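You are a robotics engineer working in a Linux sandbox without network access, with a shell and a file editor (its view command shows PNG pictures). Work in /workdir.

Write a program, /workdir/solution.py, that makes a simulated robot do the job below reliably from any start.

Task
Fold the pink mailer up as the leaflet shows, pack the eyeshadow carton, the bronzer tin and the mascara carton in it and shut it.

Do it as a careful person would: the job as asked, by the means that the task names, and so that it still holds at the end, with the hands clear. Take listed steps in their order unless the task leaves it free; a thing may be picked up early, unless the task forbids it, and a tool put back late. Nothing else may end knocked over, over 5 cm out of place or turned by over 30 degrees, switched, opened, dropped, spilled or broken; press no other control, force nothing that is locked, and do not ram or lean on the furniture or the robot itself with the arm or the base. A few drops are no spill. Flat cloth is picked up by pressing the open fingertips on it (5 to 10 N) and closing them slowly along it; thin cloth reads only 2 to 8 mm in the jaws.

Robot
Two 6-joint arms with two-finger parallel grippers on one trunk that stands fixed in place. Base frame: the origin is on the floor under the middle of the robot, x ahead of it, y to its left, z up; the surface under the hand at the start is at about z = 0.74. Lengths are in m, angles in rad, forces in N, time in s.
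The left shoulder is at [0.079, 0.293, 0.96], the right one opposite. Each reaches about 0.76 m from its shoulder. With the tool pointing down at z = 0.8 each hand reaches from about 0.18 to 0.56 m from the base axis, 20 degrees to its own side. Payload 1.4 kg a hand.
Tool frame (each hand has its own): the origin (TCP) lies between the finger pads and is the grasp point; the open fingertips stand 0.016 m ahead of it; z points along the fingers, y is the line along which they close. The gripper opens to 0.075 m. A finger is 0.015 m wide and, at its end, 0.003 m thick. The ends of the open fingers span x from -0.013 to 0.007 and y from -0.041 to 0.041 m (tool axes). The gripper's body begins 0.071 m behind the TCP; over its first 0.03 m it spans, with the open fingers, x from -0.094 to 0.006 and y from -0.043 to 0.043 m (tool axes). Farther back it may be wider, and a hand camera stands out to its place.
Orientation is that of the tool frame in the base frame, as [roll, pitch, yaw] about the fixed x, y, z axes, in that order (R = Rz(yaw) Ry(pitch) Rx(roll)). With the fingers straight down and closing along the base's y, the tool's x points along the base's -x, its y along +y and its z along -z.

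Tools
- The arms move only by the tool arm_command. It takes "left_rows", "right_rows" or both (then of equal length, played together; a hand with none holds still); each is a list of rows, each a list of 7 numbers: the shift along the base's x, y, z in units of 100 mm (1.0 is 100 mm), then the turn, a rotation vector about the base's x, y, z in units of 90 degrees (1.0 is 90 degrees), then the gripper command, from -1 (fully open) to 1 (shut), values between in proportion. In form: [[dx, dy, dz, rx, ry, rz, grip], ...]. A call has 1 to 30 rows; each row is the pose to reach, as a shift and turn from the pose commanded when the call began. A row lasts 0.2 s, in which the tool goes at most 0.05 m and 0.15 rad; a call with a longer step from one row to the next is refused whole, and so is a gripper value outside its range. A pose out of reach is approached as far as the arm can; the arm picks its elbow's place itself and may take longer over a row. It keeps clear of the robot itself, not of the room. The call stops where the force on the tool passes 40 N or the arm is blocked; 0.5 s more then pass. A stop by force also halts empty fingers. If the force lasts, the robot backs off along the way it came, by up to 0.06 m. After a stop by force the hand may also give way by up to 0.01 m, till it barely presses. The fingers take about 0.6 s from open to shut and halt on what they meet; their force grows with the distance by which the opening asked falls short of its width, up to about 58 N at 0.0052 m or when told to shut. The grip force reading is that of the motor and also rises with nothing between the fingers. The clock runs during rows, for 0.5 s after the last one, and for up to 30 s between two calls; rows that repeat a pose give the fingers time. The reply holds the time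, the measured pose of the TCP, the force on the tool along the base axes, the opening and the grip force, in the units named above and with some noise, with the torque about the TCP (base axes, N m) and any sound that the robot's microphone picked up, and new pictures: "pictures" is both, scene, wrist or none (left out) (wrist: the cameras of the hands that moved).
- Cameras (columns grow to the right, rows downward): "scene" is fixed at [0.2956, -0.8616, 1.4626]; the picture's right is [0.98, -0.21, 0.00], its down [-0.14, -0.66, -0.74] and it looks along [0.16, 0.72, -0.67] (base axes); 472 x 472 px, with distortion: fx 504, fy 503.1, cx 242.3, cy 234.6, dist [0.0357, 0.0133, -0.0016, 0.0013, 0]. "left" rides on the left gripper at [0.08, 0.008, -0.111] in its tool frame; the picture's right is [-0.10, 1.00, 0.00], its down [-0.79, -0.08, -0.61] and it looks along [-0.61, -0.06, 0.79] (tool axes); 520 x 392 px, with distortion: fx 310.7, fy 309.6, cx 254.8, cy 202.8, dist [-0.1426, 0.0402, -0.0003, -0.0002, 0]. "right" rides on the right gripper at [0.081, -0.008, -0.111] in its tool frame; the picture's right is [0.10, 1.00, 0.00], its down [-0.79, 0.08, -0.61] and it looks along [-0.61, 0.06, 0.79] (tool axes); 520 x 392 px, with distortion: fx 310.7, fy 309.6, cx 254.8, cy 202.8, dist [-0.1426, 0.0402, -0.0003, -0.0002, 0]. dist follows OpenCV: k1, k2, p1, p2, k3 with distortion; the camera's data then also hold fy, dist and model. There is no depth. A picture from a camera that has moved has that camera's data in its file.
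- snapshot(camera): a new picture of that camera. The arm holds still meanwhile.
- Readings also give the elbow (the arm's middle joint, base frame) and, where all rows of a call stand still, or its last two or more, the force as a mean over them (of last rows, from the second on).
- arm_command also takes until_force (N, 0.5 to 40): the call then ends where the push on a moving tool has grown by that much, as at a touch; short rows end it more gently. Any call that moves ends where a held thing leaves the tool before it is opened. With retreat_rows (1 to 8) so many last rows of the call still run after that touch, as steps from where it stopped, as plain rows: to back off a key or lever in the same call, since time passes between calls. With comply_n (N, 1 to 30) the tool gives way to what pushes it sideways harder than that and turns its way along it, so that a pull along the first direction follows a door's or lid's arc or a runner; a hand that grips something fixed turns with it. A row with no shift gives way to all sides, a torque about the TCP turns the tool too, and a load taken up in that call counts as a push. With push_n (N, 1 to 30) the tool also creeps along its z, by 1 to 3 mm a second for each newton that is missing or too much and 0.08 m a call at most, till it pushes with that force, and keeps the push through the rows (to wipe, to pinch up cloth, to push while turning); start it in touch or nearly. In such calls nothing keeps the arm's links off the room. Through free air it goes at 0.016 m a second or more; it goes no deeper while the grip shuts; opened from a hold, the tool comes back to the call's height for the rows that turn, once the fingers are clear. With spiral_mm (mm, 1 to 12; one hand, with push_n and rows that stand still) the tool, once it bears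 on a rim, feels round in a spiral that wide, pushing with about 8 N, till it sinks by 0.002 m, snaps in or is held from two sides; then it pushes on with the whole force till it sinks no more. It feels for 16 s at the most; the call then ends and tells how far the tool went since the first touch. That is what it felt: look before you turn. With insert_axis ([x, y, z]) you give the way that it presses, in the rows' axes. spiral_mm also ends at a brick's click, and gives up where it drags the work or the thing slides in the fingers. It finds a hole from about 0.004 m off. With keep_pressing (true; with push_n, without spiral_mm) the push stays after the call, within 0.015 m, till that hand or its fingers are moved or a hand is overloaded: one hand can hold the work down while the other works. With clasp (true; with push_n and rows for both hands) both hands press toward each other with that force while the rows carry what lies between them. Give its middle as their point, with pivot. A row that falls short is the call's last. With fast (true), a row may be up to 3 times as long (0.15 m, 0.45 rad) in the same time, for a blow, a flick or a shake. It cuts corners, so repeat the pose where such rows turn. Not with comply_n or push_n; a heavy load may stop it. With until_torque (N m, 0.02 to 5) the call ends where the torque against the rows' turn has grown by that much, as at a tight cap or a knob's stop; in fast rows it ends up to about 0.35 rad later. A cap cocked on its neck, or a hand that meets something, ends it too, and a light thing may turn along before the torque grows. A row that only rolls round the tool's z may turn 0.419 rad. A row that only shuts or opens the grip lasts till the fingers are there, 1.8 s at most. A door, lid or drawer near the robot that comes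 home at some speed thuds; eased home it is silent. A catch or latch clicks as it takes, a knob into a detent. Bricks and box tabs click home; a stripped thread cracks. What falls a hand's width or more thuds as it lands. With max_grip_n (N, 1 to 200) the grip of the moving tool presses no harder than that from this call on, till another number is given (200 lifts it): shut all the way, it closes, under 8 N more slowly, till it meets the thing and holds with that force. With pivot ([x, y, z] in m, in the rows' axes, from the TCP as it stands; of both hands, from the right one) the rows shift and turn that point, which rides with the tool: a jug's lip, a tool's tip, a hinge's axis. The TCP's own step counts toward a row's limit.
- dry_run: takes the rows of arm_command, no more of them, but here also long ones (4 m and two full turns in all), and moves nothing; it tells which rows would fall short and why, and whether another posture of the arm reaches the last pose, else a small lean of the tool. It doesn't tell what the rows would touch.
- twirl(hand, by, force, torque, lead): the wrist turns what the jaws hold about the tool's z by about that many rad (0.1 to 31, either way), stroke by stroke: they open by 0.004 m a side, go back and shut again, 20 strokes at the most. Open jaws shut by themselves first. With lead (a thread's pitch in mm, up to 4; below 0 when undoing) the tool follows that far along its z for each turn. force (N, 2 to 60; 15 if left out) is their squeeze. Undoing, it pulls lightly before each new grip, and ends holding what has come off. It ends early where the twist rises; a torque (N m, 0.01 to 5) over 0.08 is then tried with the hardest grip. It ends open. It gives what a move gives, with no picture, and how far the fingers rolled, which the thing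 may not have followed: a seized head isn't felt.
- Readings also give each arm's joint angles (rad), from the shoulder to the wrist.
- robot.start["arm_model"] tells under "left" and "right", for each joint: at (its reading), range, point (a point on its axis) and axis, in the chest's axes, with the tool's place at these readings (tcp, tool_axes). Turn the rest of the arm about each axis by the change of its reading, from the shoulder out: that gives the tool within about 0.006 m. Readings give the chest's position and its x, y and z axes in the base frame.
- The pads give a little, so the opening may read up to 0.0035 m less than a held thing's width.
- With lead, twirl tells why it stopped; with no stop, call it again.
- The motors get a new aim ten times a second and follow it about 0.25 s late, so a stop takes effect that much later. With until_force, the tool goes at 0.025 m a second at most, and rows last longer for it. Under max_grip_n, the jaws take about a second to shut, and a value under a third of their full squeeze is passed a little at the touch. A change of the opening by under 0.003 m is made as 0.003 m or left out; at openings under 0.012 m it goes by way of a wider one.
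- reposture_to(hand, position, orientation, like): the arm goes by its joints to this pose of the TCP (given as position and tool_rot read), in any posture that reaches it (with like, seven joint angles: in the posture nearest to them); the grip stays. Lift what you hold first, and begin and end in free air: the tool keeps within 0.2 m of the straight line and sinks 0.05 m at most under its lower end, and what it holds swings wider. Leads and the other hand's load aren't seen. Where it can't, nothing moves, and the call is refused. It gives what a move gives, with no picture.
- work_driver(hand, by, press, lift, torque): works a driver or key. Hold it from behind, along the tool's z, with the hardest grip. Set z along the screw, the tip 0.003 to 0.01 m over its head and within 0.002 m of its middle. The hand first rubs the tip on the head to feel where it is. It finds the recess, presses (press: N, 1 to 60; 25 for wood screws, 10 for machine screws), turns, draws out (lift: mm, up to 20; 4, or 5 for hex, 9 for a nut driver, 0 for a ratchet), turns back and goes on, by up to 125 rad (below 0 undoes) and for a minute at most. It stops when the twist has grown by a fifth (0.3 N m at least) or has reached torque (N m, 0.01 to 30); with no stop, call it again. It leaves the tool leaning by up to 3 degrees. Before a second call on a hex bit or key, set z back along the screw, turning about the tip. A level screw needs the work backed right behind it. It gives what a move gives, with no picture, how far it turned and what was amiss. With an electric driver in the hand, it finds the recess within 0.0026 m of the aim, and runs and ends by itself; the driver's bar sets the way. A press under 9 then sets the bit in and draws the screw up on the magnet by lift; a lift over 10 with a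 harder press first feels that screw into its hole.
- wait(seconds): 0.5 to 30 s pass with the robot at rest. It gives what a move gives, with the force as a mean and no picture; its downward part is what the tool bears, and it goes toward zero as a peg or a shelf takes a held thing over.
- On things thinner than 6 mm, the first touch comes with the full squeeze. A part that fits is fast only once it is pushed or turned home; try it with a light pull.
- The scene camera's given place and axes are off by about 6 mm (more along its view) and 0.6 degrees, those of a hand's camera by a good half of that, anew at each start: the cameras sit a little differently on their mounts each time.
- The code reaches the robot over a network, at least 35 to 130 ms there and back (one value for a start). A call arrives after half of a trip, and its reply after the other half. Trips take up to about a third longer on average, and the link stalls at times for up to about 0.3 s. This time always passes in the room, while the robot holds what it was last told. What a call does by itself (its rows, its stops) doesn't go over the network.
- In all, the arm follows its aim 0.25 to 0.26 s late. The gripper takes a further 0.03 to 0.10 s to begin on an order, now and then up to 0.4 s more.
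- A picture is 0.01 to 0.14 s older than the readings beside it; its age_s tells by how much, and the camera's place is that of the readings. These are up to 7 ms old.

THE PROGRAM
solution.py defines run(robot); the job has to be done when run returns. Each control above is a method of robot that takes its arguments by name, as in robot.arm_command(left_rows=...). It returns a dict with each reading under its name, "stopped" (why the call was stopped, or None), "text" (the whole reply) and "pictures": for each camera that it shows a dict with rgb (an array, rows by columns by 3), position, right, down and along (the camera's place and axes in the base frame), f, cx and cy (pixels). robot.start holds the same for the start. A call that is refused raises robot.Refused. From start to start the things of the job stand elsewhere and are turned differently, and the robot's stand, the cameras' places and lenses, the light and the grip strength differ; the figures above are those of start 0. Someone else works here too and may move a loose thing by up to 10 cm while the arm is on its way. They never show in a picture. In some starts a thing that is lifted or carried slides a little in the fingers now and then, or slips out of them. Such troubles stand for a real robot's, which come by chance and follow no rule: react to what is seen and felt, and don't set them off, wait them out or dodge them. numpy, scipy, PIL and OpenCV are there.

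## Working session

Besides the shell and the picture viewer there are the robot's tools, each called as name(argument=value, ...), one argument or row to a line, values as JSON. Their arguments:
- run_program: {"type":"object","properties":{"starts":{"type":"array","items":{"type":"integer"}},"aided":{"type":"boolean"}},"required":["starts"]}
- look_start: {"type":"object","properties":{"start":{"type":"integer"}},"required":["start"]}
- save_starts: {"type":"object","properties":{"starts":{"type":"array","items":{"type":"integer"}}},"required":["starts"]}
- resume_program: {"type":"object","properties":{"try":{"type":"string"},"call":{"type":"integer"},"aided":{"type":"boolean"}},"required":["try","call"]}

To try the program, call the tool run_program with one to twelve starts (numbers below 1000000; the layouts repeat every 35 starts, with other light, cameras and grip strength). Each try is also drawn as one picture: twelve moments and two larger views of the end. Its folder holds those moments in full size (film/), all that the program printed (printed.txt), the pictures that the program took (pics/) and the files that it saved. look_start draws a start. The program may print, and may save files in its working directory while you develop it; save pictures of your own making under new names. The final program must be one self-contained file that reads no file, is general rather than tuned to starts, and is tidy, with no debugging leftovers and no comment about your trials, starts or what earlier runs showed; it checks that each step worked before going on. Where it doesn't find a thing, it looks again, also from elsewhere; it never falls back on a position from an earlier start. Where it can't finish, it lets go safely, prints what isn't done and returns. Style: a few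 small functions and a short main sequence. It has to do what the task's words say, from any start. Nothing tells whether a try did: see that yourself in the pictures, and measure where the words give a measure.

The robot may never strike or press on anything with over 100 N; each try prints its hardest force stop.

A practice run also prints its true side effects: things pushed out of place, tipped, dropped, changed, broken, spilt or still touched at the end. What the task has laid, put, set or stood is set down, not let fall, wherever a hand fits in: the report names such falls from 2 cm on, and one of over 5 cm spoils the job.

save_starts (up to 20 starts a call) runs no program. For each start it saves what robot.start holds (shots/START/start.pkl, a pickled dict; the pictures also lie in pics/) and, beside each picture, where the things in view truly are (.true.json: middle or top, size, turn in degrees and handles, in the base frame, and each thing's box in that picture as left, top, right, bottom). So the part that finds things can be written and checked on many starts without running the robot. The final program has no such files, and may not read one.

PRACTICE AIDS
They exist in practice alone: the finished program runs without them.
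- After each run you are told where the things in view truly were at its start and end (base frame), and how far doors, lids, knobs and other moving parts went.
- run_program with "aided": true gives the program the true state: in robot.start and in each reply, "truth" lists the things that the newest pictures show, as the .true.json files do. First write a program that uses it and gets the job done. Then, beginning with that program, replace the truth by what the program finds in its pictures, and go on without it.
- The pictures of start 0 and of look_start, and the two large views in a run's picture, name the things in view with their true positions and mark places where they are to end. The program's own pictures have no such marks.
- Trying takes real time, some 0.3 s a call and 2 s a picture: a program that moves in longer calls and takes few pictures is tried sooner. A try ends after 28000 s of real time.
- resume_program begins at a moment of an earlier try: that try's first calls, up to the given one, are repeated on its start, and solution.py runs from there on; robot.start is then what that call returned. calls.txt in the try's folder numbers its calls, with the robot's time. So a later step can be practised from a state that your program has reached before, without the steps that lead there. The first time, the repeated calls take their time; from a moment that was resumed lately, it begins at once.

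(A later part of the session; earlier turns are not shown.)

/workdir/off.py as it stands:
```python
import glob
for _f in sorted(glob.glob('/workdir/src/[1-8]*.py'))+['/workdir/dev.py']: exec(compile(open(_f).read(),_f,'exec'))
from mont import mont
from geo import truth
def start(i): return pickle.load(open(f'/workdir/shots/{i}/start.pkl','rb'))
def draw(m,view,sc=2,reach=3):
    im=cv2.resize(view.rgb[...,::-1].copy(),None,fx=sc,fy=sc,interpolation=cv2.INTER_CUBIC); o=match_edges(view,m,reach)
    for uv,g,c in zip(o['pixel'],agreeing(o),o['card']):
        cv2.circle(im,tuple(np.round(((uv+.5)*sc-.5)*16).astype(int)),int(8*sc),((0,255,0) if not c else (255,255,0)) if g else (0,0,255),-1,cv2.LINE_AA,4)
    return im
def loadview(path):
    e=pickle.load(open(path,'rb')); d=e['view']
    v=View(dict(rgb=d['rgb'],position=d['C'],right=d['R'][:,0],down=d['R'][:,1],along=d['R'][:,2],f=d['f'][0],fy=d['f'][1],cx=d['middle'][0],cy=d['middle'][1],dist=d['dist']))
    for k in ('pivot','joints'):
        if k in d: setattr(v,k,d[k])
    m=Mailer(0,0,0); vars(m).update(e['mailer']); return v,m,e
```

```bash
cd /workdir && ls && cat mk.sh && wc -l src/* dev.py exp.py geom.py off.py
```

```text
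cal1.py
cal2.py
cal3.py
dbg.py
dev.py
dry.py
exp.py
geo.py
geom.py
kin.py
lib.py
lib0.py
mk.sh
mont.py
off.py
pics
rect.py
runs
shots
solution.py
src
st.py
start0
sysid.py
tips.py
tmp
top.py
vis.py
#!/bin/bash
# builds an experiment: sources + harness + exp.py
cd /workdir; cat src/[1-8]*.py dev.py ${1:-exp.py} > solution.py; python3 -c "import solution"
  237 src/10_arm.py
  121 src/20_model.py
  195 src/30_vision.py
   90 src/40_calib.py
   78 dev.py
   25 exp.py
   95 geom.py
   16 off.py
  857 total
```

```bash
cd /workdir && cat src/10_arm.py src/20_model.py
```

```text
"""Folds the pink mailer, packs the three cosmetics in it and shuts it."""
import copy
from collections import namedtuple

import cv2
import numpy as np
from scipy.optimize import least_squares
from scipy.spatial.transform import Rotation

TABLE = 0.74
UP = np.array([0.0, 0.0, 1.0])
OPEN, SHUT = 0.075, 0.0
TIP = np.array([0.001, 0.0, 0.016])  # the middle of the fingers' ends, in the tool frame


class Trouble(Exception):
    """A step has not worked."""


def turn(vector):
    return cv2.Rodrigues(np.asarray(vector, float))[0]


def turn_of(R):
    return Rotation.from_matrix(R).as_rotvec()


def yawed(degrees):
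    return turn(UP * np.radians(degrees))


def unit(vector):
    return np.asarray(vector, float) / np.linalg.norm(vector)


def sin(degrees):
    return np.sin(np.radians(degrees))


def cos(degrees):
    return np.cos(np.radians(degrees))


def facing(fingers, camera):
    """The tool's axes, from where its fingers point and to which side its camera stands."""
    z = unit(fingers)
    y = unit(np.cross(z, camera))
    return np.array([np.cross(y, z), y, z]).T


# ------------------------------------------------------------------------------ the arms

class Arm:
    """One arm. Its poses are the true ones of the fingertips; `error` tells how the readings differ from them."""

    FRICTION = np.array([0.0045, 0.013, 0.009, 0.0065, 0.0075, 0.0055])  # how far each joint trails its aim
    STIFFNESS = np.array([80, 80, 80, 10, 10, 10])  # N m for each rad
    BACKLASH = np.radians([0.18, 0.05, 0, 0, 0.05, 0])
    DROOP = np.radians([0, 0.05, 0.05, 0.5, 0.6, 0])  # for each N m
    PLAY = np.radians([0, 0, 0, 0.14, 0.1, 0])
    # joint offsets, shift and turn of the shoulder, shift and turn of the camera on its mount
    ERROR_SIZE = np.repeat([0.02, 0.05, 0.008, 0.012, 0.004, 0.008], 3)

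    def __init__(self, name, start):
        model, joints = start['arm_model'][name], [0, 1, 3, 4, 5, 6]
        chest = np.array(start['chest position'])
        self.name, self.side = name, 1 if name == 'right' else -1
        self.zero, self.range = np.array(model['at'])[joints], np.array(model['range'])[joints]
        self.points = np.array(model['point'])[joints] + chest
        self.axes = np.array([unit(model['axis'][k]) for k in joints])
        self.tcp = np.array(model['tcp']) + chest
        self.tool = turn(turn_of(np.array(model['tool_axes']).T))
        self.error = np.zeros(18)
        self.q = self.zero
        self.opening = start[name + '_width']
        self.read(start)
        self.forget_aim()
        view = View(start['pictures'][name])
        p, R = self.chain(self.q)[:2]
        self.mount = (R.T @ (view.C - p), R.T @ view.R)

    def read(self, reply):
        self.reading = (np.array(reply[self.name + '_position']),
                        Rotation.from_euler('xyz', reply[self.name + '_tool_rot']).as_matrix())
        seed = np.delete(reply[self.name + '_joint angles'], 2)
        self.q = self.solve(*self.reading, seed, exact=True)[0]
        self.width = reply[self.name + '_width']

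    def forget_aim(self):
        self.aim = self.sent = self.q
        self.lead, self.push, self.commanded = np.zeros(6), np.zeros(3), self.reading

    def chain(self, q):
        """The TCP's pose as the robot reckons it, with a point on each joint's axis, and the axes."""
        R, t, points, axes = np.eye(3), np.zeros(3), [], []
        for point, axis, angle in zip(self.points, self.axes, q - self.zero):
            points.append(R @ point + t)
            axes.append(R @ axis)
            joint = turn(axis * angle)
            t, R = t + R @ (point - joint @ point), R @ joint
        return R @ self.tcp + t, R @ self.tool, np.array(points), np.array(axes)

    def sag(self, q, load=0):
        """What the joints turn, unread, under the arm's weight and its load and in their backlash."""
        p, R, P, axes = self.chain(q)
        centres = np.array([(P[1] + P[2]) / 2, (P[2] + P[3]) / 2, P[3], P[4], p + R @ [-0.04, 0, -0.11]])
        borne = (np.arange(6)[:, None] <= [1, 2, 2, 3, 5]) * np.array([1.2, 0.9, 0.4, 0.4, 0.8])
        lever = borne @ centres - borne.sum(1)[:, None] * P
        torque = 9.81 * (axes[:, 1] * lever[:, 0] - axes[:, 0] * lever[:, 1]) - load
        return self.DROOP * torque + self.PLAY * np.tanh(20 * torque) - self.BACKLASH * self.lead / self.FRICTION

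    def true_chain(self, q, error):
        p, R, points, axes = self.chain(q + error[:6])
        tilt, shoulder = turn(error[9:12]), self.points[0]
        return shoulder + tilt @ (p + R @ TIP - shoulder) + error[6:9], tilt @ R, points, axes

    def pose(self, q=None):
        """The fingertips' pose now, or at these joint angles."""
        return self.true_chain(self.joints() if q is None else q + self.sag(q), self.error)[:2]

    def joints(self):
        """The joints' angles now, with what they give way unread."""
        behind = self.sent - self.q
        return self.q + self.sag(self.q, self.STIFFNESS * (behind - np.clip(behind, -self.FRICTION, self.FRICTION)))

    def lens(self, error):
        """The camera's place and axes, from the fingertips."""
        return self.mount[0] - TIP + error[12:15], turn(error[15:18]) @ self.mount[1]

    def camera(self, q, error):
        p, R = self.true_chain(q, error)[:2]
        place, axes = self.lens(error)
        return p + R @ place, R @ axes

    def solve(self, p, R, q, exact=False):
        """Joint angles near q for a pose of the fingertips (exact: for a reading of the TCP), and the miss."""
        for _ in range(40):
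            at, now, points, axes = self.chain(q) if exact else self.true_chain(q + self.sag(q), self.error)
            miss = np.r_[p - at, 0.2 * turn_of(R @ now.T)]
            if np.abs(miss).max() < 5e-5:
                break
            J = np.vstack([np.cross(axes, at - points).T, 0.2 * axes.T])
            step = J.T @ np.linalg.solve(J @ J.T + 1e-5 * np.eye(6), miss)
            margin = -0.1 if exact else 0.03
            q = np.clip(q + step * min(1, 0.4 / np.abs(step).max()), self.range[:, 0] + margin, self.range[:, 1] - margin)
        return q, np.linalg.norm(miss)

    def aim_at(self, q, push):
        """The joint angles to send so that the soft joints, for all their friction, come to q and push so hard."""
        p, R, points, axes = self.chain(q)
        load = np.cross(axes, p + R @ TIP - points) @ push
        self.lead = np.clip(self.lead + 8 * (q - self.aim), -self.FRICTION, self.FRICTION)
        self.aim, self.push = q, push
        return np.clip(q + self.lead + load * (1 / self.STIFFNESS + self.DROOP), *(self.range + (0.005, -0.005)).T)

    def way_to(self, goal, count):
        """So many sets of joint angles to send for a straight way to the goal."""
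        (p, R), push = self.pose(self.aim), self.push
        twist = turn_of(goal.R @ R.T)
        return [self.aim_at(self.solve(p + f * (goal.p - p), turn(f * twist) @ R, self.aim)[0], push + f * (goal.push - push))
                for f in np.arange(1, count + 1) / count]

    def rows_for(self, goal, step):
        p, R = self.pose(self.aim)
        far = max(np.linalg.norm(goal.p - p) / step, np.linalg.norm(turn_of(goal.R @ R.T)) / (5 * step))
        return int(far + np.linalg.norm(goal.push - self.push) / 3) + 1

    def splits_for(self, q):
        """Into how many rows the way from what was last sent to q has to be cut."""
        poses = [self.chain(each)[:2] for each in np.linspace(self.sent, q, 4)]
        return int(3 * max(max(np.linalg.norm(b[0] - a[0]) / 0.04, np.linalg.norm(turn_of(b[1] @ a[1].T)) / 0.13)
                           for a, b in zip(poses, poses[1:]))) + 1


# the fingertips' place and axes, the opening, and the force with which they are to push there
Goal = namedtuple('Goal', 'p R opening push', defaults=(SHUT, np.zeros(3)))


class Rig:
    """Both arms, moved along lists of goals."""

    def __init__(self, robot):
        self.robot = robot
        self.left, self.right = Arm('left', robot.start), Arm('right', robot.start)
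        self.arms = (self.left, self.right)
        self.reply = robot.start

    def other(self, arm):
        return self.left if arm is self.right else self.right

    def move(self, paths, step=0.02, rest=0, pictures='none', **options):
        """Plays the arms' paths together, straight from goal to goal (with step None: by the joints)."""
        rows = {arm: [] for arm in paths}
        for k in range(max(map(len, paths.values()))):
            goals = {arm: Goal(*path[min(k, len(path) - 1)]) for arm, path in paths.items()}
            count = max(arm.rows_for(goal, step) for arm, goal in goals.items()) if step else 1
            for knots in zip(*(arm.way_to(goal, count) for arm, goal in goals.items())):
                splits = max(arm.splits_for(q) for arm, q in zip(goals, knots))
                for (arm, goal), q in zip(goals.items(), knots):
                    rows[arm] += [(*arm.chain(each)[:2], goal.opening) for each in np.linspace(arm.sent, q, splits + 1)[1:]]
                    arm.sent, arm.opening = q, goal.opening
        rows = {arm: each + each[-1:] * rest for arm, each in rows.items()}
        total = max(map(len, rows.values()))
        for first in range(0, total, 30):
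            self.play({arm: each[first:first + 30] for arm, each in rows.items()},
                      pictures=pictures if first + 30 >= total else 'none', **options)

    def play(self, rows, **options):
        """One call. A stop or a refusal raises Trouble."""
        for arm, each in rows.items():
            p0, R0 = arm.commanded
            options[arm.name + '_rows'] = [np.r_[(p - p0) * 10, turn_of(R @ R0.T) * 2 / np.pi, 1 - 2 * w / OPEN].tolist()
                                           for p, R, w in each]
            arm.commanded = each[-1][:2]
        try:
            self.take(self.robot.arm_command(**options))
            fault = self.reply['stopped'] or next((s for s in self.reply['text'].split('\n') if 'reach' in s), None)
        except self.robot.Refused as refusal:
            fault = str(refusal)
        if fault:
            for arm in rows:
                arm.forget_aim()
            raise Trouble(fault)

    def take(self, reply):
        self.reply = reply
        for arm in self.arms:
            arm.read(reply)

    def view(self, arm):
        """What the arm's camera sees, from where it truly is."""
        picture = self.reply.get('pictures', {}).get(arm.name) or self.robot.snapshot(camera=arm.name)['pictures'][arm.name]
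        view = View(picture)
        view.joints = arm.joints()
        view.C, view.R = arm.camera(view.joints, arm.error)
        view.pivot = view.C - 0.08 * view.R[:, 2]
        return view


# ------------------------------------------------------------------------------ the mailer's shape

CARD = 3.0  # The mailer's own measures are in mm: u to its right, v toward its lid, z up from the table.


class Panel:
    """A flat piece of the blank: its outline, which sides of that are cut edges, and its crease."""

    def __init__(self, parent, hinge, out, outline, cuts):
        self.parent, self.cuts = parent, cuts
        self.hinge, self.out = np.r_[hinge, 0.0], np.r_[out, 0.0]
        self.axis = np.cross(self.out, UP)
        self.outline = np.array(outline, float)
        self.mask = np.zeros((460, 520), np.uint8)
        cv2.fillPoly(self.mask, [np.round((self.outline + (260, 140)) * 16).astype(np.int32)], 1, shift=4)


def die_cut():
    def both(half):
        return half + [(-u, v) for u, v in half[::-1] if u]

    notch = [(11, -127.2), (9.5, -121.7), (5.5, -117.7), (0, -116.2)]
    tuck = [(82.7, 237), (82.7, 282), (79.3, 292), (72, 299.6), (63, 302.3)]
    ear = [(95, 59), (142, 59), (146.2, 63), (146.2, 108.2), (123, 123), (95, 125.5)]
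    wing = [(86.8, 129.3), (100, 131.2), (115, 138.8), (130, 152), (141.3, 165.8), (148.3, 177.5), (148.3, 209.5), (86.8, 231)]
    inner = [(176.1, -53), (244, -50.5), (244, -39), (244, -19), (244, 19), (244, 39), (244, 50.5), (176.1, 53)]
    panels = {
        'floor': Panel(None, (0, 0), (0, 0), both([(98.3, -56.5), (98.3, 56.5)]), []),
        'front': Panel('floor', (0, -56.5), (0, -1), both([(95, -56.5), (95, -127.2)] + notch), range(1, 9)),
        'back': Panel('floor', (0, 56.5), (0, 1), both([(95, 56.5), (95, 127.4)]), []),
        'lid': Panel('back', (0, 127.4), (0, 1), both([(86.8, 127.4), (86.8, 237)]), []),
        'flap': Panel('lid', (0, 237), (0, 1), both(tuck), range(9))}
    for side, s in (('right', 1), ('left', -1)):
        for name, parent, outline, cuts in (
                ('outer wall', 'floor', [(98.3, -57.6), (169.4, -57.6), (169.4, 57.6), (98.3, 57.6)], [0, 2]),
                ('wall top', side + ' outer wall', [(169.4, -53), (176.1, -53), (176.1, 53), (169.4, 53)], [0, 2]),
                ('inner wall', side + ' wall top', inner, [0, 1, 3, 5, 6]),
                ('front ear', 'front', [(u, -v) for u, v in ear], [0, 2, 3, 4]),
                ('back ear', 'back', ear, [0, 2, 3, 4]),
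                ('wing', 'lid', wing, range(7))):
            panels[side + ' ' + name] = Panel(parent, (s * outline[0][0], 0), (s, 0), np.multiply(outline, (s, 1)), cuts)
    return panels


PANELS = die_cut()
NAMES = list(PANELS)


def carriers(name):
    """The creases that move this panel."""
    return [] if name == 'floor' else [name] + carriers(PANELS[name].parent)


CUT, CREASE, SLOT = range(3)


def edge_points():
    """Points along all edges: panel, u, v, the way out of the card (two numbers) and the kind of edge."""
    points = []

    def line(k, a, b, out, kind):
        n = max(1, round(np.linalg.norm(b - a) / 4))
        points.extend([k, *(a + (i + 0.5) / n * (b - a)), *out, kind] for i in range(n))

    for k, panel in enumerate(PANELS.values()):
        outline = panel.outline
        sense = np.sign(cv2.contourArea(outline.astype(np.float32), True))
        for i in panel.cuts:
            a, b = outline[i], outline[(i + 1) % len(outline)]
            line(k, a, b, sense * unit([b[1] - a[1], a[0] - b[0]]), CUT)
        if panel.parent:
            line(k, *outline[np.abs((outline - panel.hinge[:2]) @ panel.out[:2]) < 0.1], -panel.out[:2], CREASE)
    for s, t in ((1, 1), (1, -1), (-1, 1), (-1, -1)):
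        slot = np.array([(89.3, 18.3), (92.7, 18.3), (92.7, 39.7), (89.3, 39.7)]) * (s, t)
        for a, b, out in ((0, 3, (s, 0)), (1, 2, (-s, 0)), (0, 1, (0, t)), (3, 2, (0, -t))):
            line(0, slot[a], slot[b], out, SLOT)
    return np.array(points)


EDGES = edge_points()
MOVED_BY = np.array([[crease in carriers(name) for crease in NAMES] for name in NAMES])
MASKS = np.array([panel.mask for panel in PANELS.values()], bool)


class Mailer:
    """Where the mailer lies, and how far each of its creases is folded (degrees)."""

    def __init__(self, x, y, yaw):
        self.centre, self.R = np.array([x, y, TABLE]), yawed(yaw)
        self.fold = dict.fromkeys(NAMES, 0.0)

    @property
    def yaw(self):
        return np.degrees(np.arctan2(self.R[1, 0], self.R[0, 0]))

    def folded(self, angles):
        other = copy.deepcopy(self)
        other.fold.update(angles)
        return other

    def world(self, uvz):
        return self.centre + np.asarray(uvz) @ self.R.T / 1000

    def local(self, point):
        return (point - self.centre) @ self.R * 1000

    def frames(self):
        """Each panel's turn and shift: from a point of the flat blank's middle plane (m) to the room."""
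        frames = {'floor': (self.R, self.world([0, 0, CARD / 2]))}
        for name, panel in list(PANELS.items())[1:]:
            R, t = frames[panel.parent]
            bend, hinge = turn(panel.axis * np.radians(self.fold[name])), panel.hinge / 1000
            frames[name] = (R @ bend, t + R @ (hinge - bend @ hinge))
        return tuple(np.array(each) for each in zip(*frames.values()))

    def on(self, name, uvz):
        """Where a point of the flat blank has got to with its panel."""
        R, t = (each[NAMES.index(name)] for each in self.frames())
        return t + np.asarray(uvz) @ R.T / 1000
```

```bash
cd /workdir && cat src/30_vision.py src/40_calib.py
```

```text
# ------------------------------------------------------------------------------ seeing

class View:
    """A picture with its camera's place C and axes R."""

    def __init__(self, picture):
        self.rgb, self.C = picture['rgb'], np.array(picture['position'], float)
        self.R = turn(turn_of(np.array([picture['right'], picture['down'], picture['along']]).T))
        self.pivot = self.C
        self.f = np.array([picture['f'], picture.get('fy', picture['f'])])
        self.middle = np.array([picture['cx'], picture['cy']], float)
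        self.dist = np.array(picture.get('dist', np.zeros(5)), float)
        image = cv2.GaussianBlur(self.rgb.astype(np.float32), (0, 0), 0.7) + 4
        self.light = image.mean(2)
        self.pink = np.log(image) @ np.float32([0.45, -1, 0.55])
        self.dark = 62

    def project(self, points):
        X = (np.atleast_2d(points) - self.C) @ self.R
        xy = X[:, :2] / np.maximum(X[:, 2:], 1e-3)
        x, y = xy.T
        r2 = np.minimum(x * x + y * y, 1.8)
        k1, k2, p1, p2, k3 = self.dist
        bent = xy * (1 + k1 * r2 + k2 * r2 ** 2 + k3 * r2 ** 3)[:, None]
        bent += np.c_[2 * p1 * x * y + p2 * (r2 + 2 * x * x), p1 * (r2 + 2 * y * y) + 2 * p2 * x * y]
        return np.where(((r2 == 1.8) | (X[:, 2] < 0.02))[:, None], -1e4, bent * self.f + self.middle)

    def on_plane(self, pixels, z):
        K = np.array([[self.f[0], 0, self.middle[0]], [0, self.f[1], self.middle[1]], [0, 0, 1]])
        xy = cv2.undistortPointsIter(np.asarray(pixels, float).reshape(-1, 1, 2), K, self.dist, None, None, (3, 30, 1e-9))[:, 0]
        rays = np.c_[xy, np.ones(len(xy))] @ self.R.T
        return self.C + rays * (z - self.C[2]) / rays[:, 2:]

    def shows(self, pixels, margin=2):
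        return ((pixels > margin) & (pixels < np.array(self.light.shape[::-1]) - 1 - margin)).all(-1)


def sample(image, pixels):
    x, y = np.moveaxis(pixels.astype(np.float32), -1, 0)
    return cv2.remap(image, x, y, cv2.INTER_LINEAR, borderMode=cv2.BORDER_REPLICATE)


def first_card(frames, eye, points):
    """How far along the ray from the eye through each point (which is at 1) the first card lies."""
    R, t = frames
    start = np.einsum('kji,kj->ki', R, eye - t)[:, None] * 1000
    way = np.einsum('kji,nj->kni', R, points - eye) * 1000
    far = -start[..., 2] / np.where(np.abs(way[..., 2]) < 1e-9, 1e-9, way[..., 2])
    u, v = np.moveaxis(np.clip(np.round(start[..., :2] + far[..., None] * way[..., :2] + (260, 140)), 0, (519, 459)).astype(int), -1, 0)
    return np.where(MASKS[np.arange(len(R))[:, None], v, u] & (far > 0), far, np.inf).min(0)


def edges_in(view, mailer):
    """The mailer's edges that the view should show: panel, point, pixel, way outward, kind, and if card lies behind."""
    frames = R, t = mailer.frames()
    panel, kind = EDGES[:, 0].astype(int), EDGES[:, 5]
    point = np.einsum('nij,nj->ni', R[panel, :, :2], EDGES[:, 1:3] / 1000) + t[panel]
    out, normal = np.einsum('nij,nj->ni', R[panel, :, :2], EDGES[:, 3:5]), R[panel, :, 2]
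    distance = np.linalg.norm(view.C - point, axis=1)[:, None]
    eye, along = (view.C - point) / distance, np.cross(normal, out)
    aside = np.cross(along, eye)
    aside *= (np.sign((aside * out).sum(1)) / np.linalg.norm(aside, axis=1))[:, None]
    into_parent = np.array([-R[NAMES.index(p.parent or 'floor')] @ p.out for p in PANELS.values()])[panel]
    face = (eye * normal).sum(1)
    seen = np.where(kind == CREASE, (into_parent * aside).sum(1) < -0.05, np.abs(face) > 0.12)
    point = point + np.where((kind == CREASE)[:, None], aside, normal * np.sign(face)[:, None]) * CARD / 2000
    pixel = view.project(point)
    outward = (view.project(point + along * 1e-3) - pixel)[:, ::-1] * (1, -1)
    sense = np.sign((outward * (view.project(point + aside * 1e-3) - pixel)).sum(1))
    outward *= (sense / (np.linalg.norm(outward, axis=1) + 1e-9))[:, None]
    gap, near = np.maximum(1.5 * distance / view.f[0], 0.0018), 0.006 / distance[:, 0]
    inside, beyond = first_card(frames, view.C, point - aside * gap), first_card(frames, view.C, point + 2 * aside * gap)
    seen &= view.shows(pixel, 5) & (inside > 1 - near) & (beyond > np.where(kind == SLOT, 1 - near, 1 + near))
    edges = dict(panel=panel, point=point, pixel=pixel, outward=outward, kind=kind, card=np.isfinite(beyond) & (kind != SLOT))
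    return {key: value[seen] for key, value in edges.items()}


def match_edges(view, mailer, reach):
    """Adds to each edge point how many pixels farther out the picture has it, and how surely."""
    edges = edges_in(view, mailer)
    if not len(edges['panel']):
        return dict(edges, offset=np.zeros(0), weight=np.zeros(0))
    steps = np.arange(-reach - 4, reach + 4.01, 0.5)
    pixels = edges['pixel'][:, None] + steps[:, None] * edges['outward'][:, None]
    pink, light = sample(view.pink, pixels), sample(view.light, pixels)
    strength = np.maximum(pink[:, 6:-10] - pink[:, 10:-6], 0) / 0.12
    shading = np.abs(np.log(light[:, 6:-10] / light[:, 10:-6])) / 0.25
    strength = np.maximum(strength, shading * edges['card'][:, None])
    hand = (light[:, 16:] < view.dark) & (edges['kind'] != SLOT)[:, None]
    strength *= (pink[:, 4:-12] > 0.1) & (pink[:, 4:-12] < 0.5) & ~hand & view.shows(pixels[:, 8:-8])
    steps, i = steps[8:-8], np.arange(len(strength))
    best = np.clip((np.minimum(strength, 2) * (1 - 0.4 * np.abs(steps) / reach)).argmax(1), 1, len(steps) - 2)
    for _ in range(3):
        best = np.clip(best + np.sign(strength[i, best + 1] - strength[i, best - 1]).astype(int)
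                       * (np.maximum(strength[i, best + 1], strength[i, best - 1]) > strength[i, best]), 1, len(steps) - 2)
    a, b, c = strength[i, best - 1], strength[i, best], strength[i, best + 1]
    offset = steps[best] + 0.5 * np.clip(0.5 * (a - c) / np.minimum(a - 2 * b + c, -1e-6), -1, 1)
    return dict(edges, offset=offset, weight=np.clip((b - 0.3) / 0.4, 0, 1) * (a > 0) * (c > 0))


def edge_slopes(view, mailer, edges):
    """How the edge points move outward in the picture with the mailer's pose and folds, and with the camera's pose."""
    point, (R, t) = edges['point'], mailer.frames()
    grad = np.stack([((view.project(point + e * 1e-4) - edges['pixel']) * edges['outward']).sum(1) / 1e-4 for e in np.eye(3)], 1)
    axes = np.einsum('kij,kj->ki', R, [p.axis for p in PANELS.values()])
    hinges = np.einsum('kij,kj->ki', R, [p.hinge / 1000 for p in PANELS.values()]) + t
    folds = (np.cross(point[:, None] - hinges, grad[:, None]) * axes).sum(2) * MOVED_BY[edges['panel']]
    return np.c_[grad, np.cross(point - mailer.centre, grad), folds], -np.c_[grad, np.cross(point - view.pivot, grad)]


def fit(mailer, views, slide=(1e-6, 1e-6), folds=None, camera=(0.001, 0.004), reaches=(16, 10, 6, 4, 3, 3)):
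    """Moves the mailer, its folds and the cameras, each about as far as given, till the edges lie on the pictures'.

    Returns the matched edges and the covariance of what was moved."""
    n = 6 + len(NAMES)
    size = np.r_[slide[0], slide[0], 1e-6, 1e-6, 1e-6, slide[1], [np.radians((folds or {}).get(name, 1e-4)) for name in NAMES],
                 np.tile(np.repeat(camera, 3), len(views))]
    gone = np.zeros(len(size))
    for reach in reaches:
        matches, blocks = [match_edges(view, mailer, reach) for view in views], []
        for i, (view, edges) in enumerate(zip(views, matches)):
            blocks.append(np.zeros((len(edges['panel']), len(size))))
            blocks[i][:, :n], blocks[i][:, n + 6 * i:n + 6 * i + 6] = edge_slopes(view, mailer, edges)
        J = np.vstack(blocks) * size
        offset, weight = (np.concatenate([edges[key] for edges in matches]) for key in ('offset', 'weight'))
        step = np.zeros(len(size))
        for share in (1, 0.6, 0.35, 0.25):
            width = max(reach * share, 0.8)
            w = weight / (1 + ((offset - J @ step) / width) ** 2) ** 2 / max(1.5, width) ** 2
            H = J.T @ (J * w[:, None]) + np.eye(len(size))
            step = np.linalg.solve(H, J.T @ (w * offset) - gone)
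        gone += step
        step *= size
        mailer.centre, mailer.R = mailer.centre + step[:3], turn(step[3:6]) @ mailer.R
        for name, change in zip(NAMES, np.degrees(step[6:n])):
            mailer.fold[name] += change
        for view, change in zip(views, step[n:].reshape(-1, 6)):
            spin = turn(change[3:])
            view.C, view.R = view.pivot + spin @ (view.C - view.pivot) + change[:3], spin @ view.R
            view.pivot = view.pivot + change[:3]
    return matches, np.linalg.inv(H) * np.outer(size, size)


def agreeing(edges):
    return (edges['weight'] > 0.3) & (np.abs(edges['offset']) < 1.5)


def from_above(view, image, z=TABLE):
    """The image laid on a level plane, on the grid of GRID; zero where the view doesn't reach."""
    pixels = view.project(np.c_[GRID.reshape(-1, 2), np.full(GRID.size // 2, z)]).reshape(GRID.shape)
    return sample(image.astype(np.float32), pixels) * view.shows(pixels)


CELL = 0.004
GRID = np.stack(np.meshgrid(np.arange(-0.1, 0.95, CELL), np.arange(-0.7, 0.7, CELL)), -1)


def find_blank(views):
    """The flat blank's pose, to a centimetre or two, or None."""
    pink = sum(from_above(view, (view.pink > 0.12) & (view.pink < 0.45) & (view.light > view.dark)) for view in views)
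    half, best = 85, (0, None)
    for yaw in range(-180, 180, 3):
        shape = np.zeros((2 * half + 1, 2 * half + 1), np.float32)
        for panel in PANELS.values():
            cv2.fillPoly(shape, [np.round(panel.outline @ yawed(yaw)[:2, :2].T / 1000 / CELL + half).astype(np.int32)], 1)
        score = cv2.matchTemplate(pink, shape, cv2.TM_CCORR) / shape.sum()
        row, column = np.unravel_index(score.argmax(), score.shape)
        if score.max() > best[0]:
            best = (score.max(), Mailer(*GRID[row + half, column + half], yaw))
    return best[1] if best[0] > 0.4 else None


def find_fingertip(view, guess):
    """The pixel of an open finger's end, which stands dark against what lies behind it, or None."""
    x0, y0 = int(guess[0]) - 30, int(guess[1]) - 30
    window = view.light[y0:y0 + 60, x0:x0 + 60]
    low, high = np.percentile(window, [4, 60])
    count, labels, stats, _ = cv2.connectedComponentsWithStats((window < (low + high) / 2).astype(np.uint8))
    if count < 2 or high < 1.6 * low:
        return None
    finger = 1 + stats[1:, 4].argmax()
    top = stats[finger, 1]
    if not 4 <= top <= 50:
        return None
    left = max(int(np.mean(np.nonzero(labels[top] == finger))) - 10, 0)
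    end = window[top - 3:top + 8, left:left + 21]
    behind = np.median(end[:2])
    cover = np.clip((behind - end) / max(behind - np.percentile(end, 5), 1), 0, 1)
    cover[cover < 0.15] = 0
    width, rows = cover.sum(1), np.arange(len(end))
    y = np.interp(3, np.maximum.accumulate(width), rows)
    x = np.interp(y + 1, rows, cover @ np.arange(end.shape[1]) / np.maximum(width, 1e-6))
    return np.array([x0 + left + x, y0 + top - 3 + y])


# ------------------------------------------------------------------------------ learning the arms' errors

FINGER_ENDS = np.array([[0.006, -0.04, 0.016], [0.006, 0.04, 0.016]]) - TIP
# for the right arm: the fingertips' place, where the fingers point and where the camera stands
SURVEY = [((0.38, -0.10, 0.96), (0, 0, -1), (-1, -0.4, 0)), ((0.40, -0.12, 0.90), (0, 0.1, -1), (-0.3, -1, 0)),
          ((0.40, -0.14, 0.85), (0, 0.8, -1), (0, -1, 0)), ((0.36, -0.16, 0.84), (0.2, 1, -0.8), (-1, 0, 0)),
          ((0.36, 0.00, 0.87), (0, 0, -1), (-1, 0.7, 0)), ((0.44, 0.02, 0.85), (0.5, 0.2, -1), (-1, 0, 0)),
          ((0.48, -0.06, 0.87), (0.1, 0.3, -1), (0.5, -1, 0)), ((0.34, -0.06, 0.86), (0, 0.4, -1), (0.3, -1, 0)),
          ((0.46, -0.08, 0.84), (0.4, 0.9, -0.8), (0.3, -0.5, -1)), ((0.32, -0.18, 0.87), (0, 0, -1), (-0.8, -1, 0))]


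def mirrored(arm, place, fingers, camera):
    """A pose that is written for the right arm, in the base frame, for this arm."""
    flip = np.array([1, arm.side, 1])
    return flip * place, facing(flip * fingers, flip * camera)


def park(rig, *arms):
    rig.move({arm: [(*mirrored(arm, (0.34, -0.30, 0.95), (0, 0, -1), (-1, -0.5, 0)), OPEN)] for arm in arms}, step=None)


def fingertip_pixels(arm, view, error):
    lens = copy.copy(view)
    lens.C, lens.R = arm.lens(error)
    return lens.project(FINGER_ENDS)


def sighting(arm, view, mailer):
    """The camera's pose as the flat blank shows it, or None where the blank's outline isn't found."""
    (edges,), spread = fit(mailer, [view], camera=(0.015, 0.06), reaches=(40, 30, 20, 12, 8, 5, 3, 3, 3))
    if agreeing(edges).sum() < max(50, 0.45 * len(edges['panel'])):
        return None
    spread = spread[-6:, -6:] + np.diag(np.repeat([0.0005, 0.002], 3) ** 2)
    tips = [find_fingertip(view, guess) for guess in fingertip_pixels(arm, view, arm.error)]
    return dict(arm=arm, view=view, place=mailer.local(view.pivot), axes=mailer.R.T @ view.R,
                weight=np.linalg.cholesky(np.linalg.inv(spread)).T, tips=tips)


def learn_errors(rig, mailer, sightings):
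    """Finds the arms' errors and the blank's pose that best explain the sightings. Returns each one's misfit."""
    def unpack(x):
        return Mailer(x[0], x[1], np.degrees(x[2])), dict(zip(rig.arms, x[3:].reshape(2, -1)))

    def misfits(x):
        blank, errors = unpack(x)
        for s in sightings:
            C, R = s['arm'].camera(s['view'].joints, errors[s['arm']])
            yield s['weight'] @ np.r_[blank.world(s['place']) - (C - 0.08 * R[:, 2]), turn_of(blank.R @ s['axes'] @ R.T)]

    def residuals(x):
        errors = unpack(x)[1]
        fingers = [(fingertip_pixels(arm, view, errors[arm])[k] - pixel) / 0.5 for arm, view, k, pixel in tips]
        return np.concatenate([*misfits(x), *fingers, *(error / Arm.ERROR_SIZE for error in errors.values())])

    tips = []
    for arm in rig.arms:
        for k in range(2):
            seen = [s for s in sightings if s['arm'] is arm and s['tips'][k] is not None]
            if seen:
                tips.append((arm, seen[0]['view'], k, np.median([s['tips'][k] for s in seen], 0)))
    x = np.r_[mailer.centre[:2], np.radians(mailer.yaw), rig.left.error, rig.right.error]
    x = least_squares(residuals, x, loss='soft_l1', f_scale=2, x_scale=0.01, ftol=1e-4, max_nfev=30).x
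    blank, errors = unpack(x)
    mailer.centre, mailer.R = blank.centre, blank.R
    rig.left.error, rig.right.error = errors.values()
    return np.array([np.linalg.norm(m) for m in misfits(x)])


def calibrate(rig):
    """Finds the blank, and learns from views of it how each arm's readings err."""
    views = [View(picture) for picture in rig.reply['pictures'].values()]
    park(rig, *rig.arms)
    mailer = find_blank(views + 2 * [View(rig.robot.snapshot(camera='scene')['pictures']['scene'])])
    if mailer is None:
        raise Trouble('the flat mailer is not in sight')
    sightings = []
    for arm in rig.arms:
        for k, pose in enumerate(SURVEY):
            rig.move({arm: [(*mirrored(arm, *map(np.array, pose)), OPEN)]}, step=None, rest=1, pictures='wrist')
            found = sighting(arm, rig.view(arm), mailer)
            sightings += [found] if found else []
            if found and k < 4:
                learn_errors(rig, mailer, sightings)
        park(rig, arm)
    misfit = learn_errors(rig, mailer, sightings)
    rig.sightings = sightings
    print('misfit', len(misfit), misfit.round(1))
    return mailer
```

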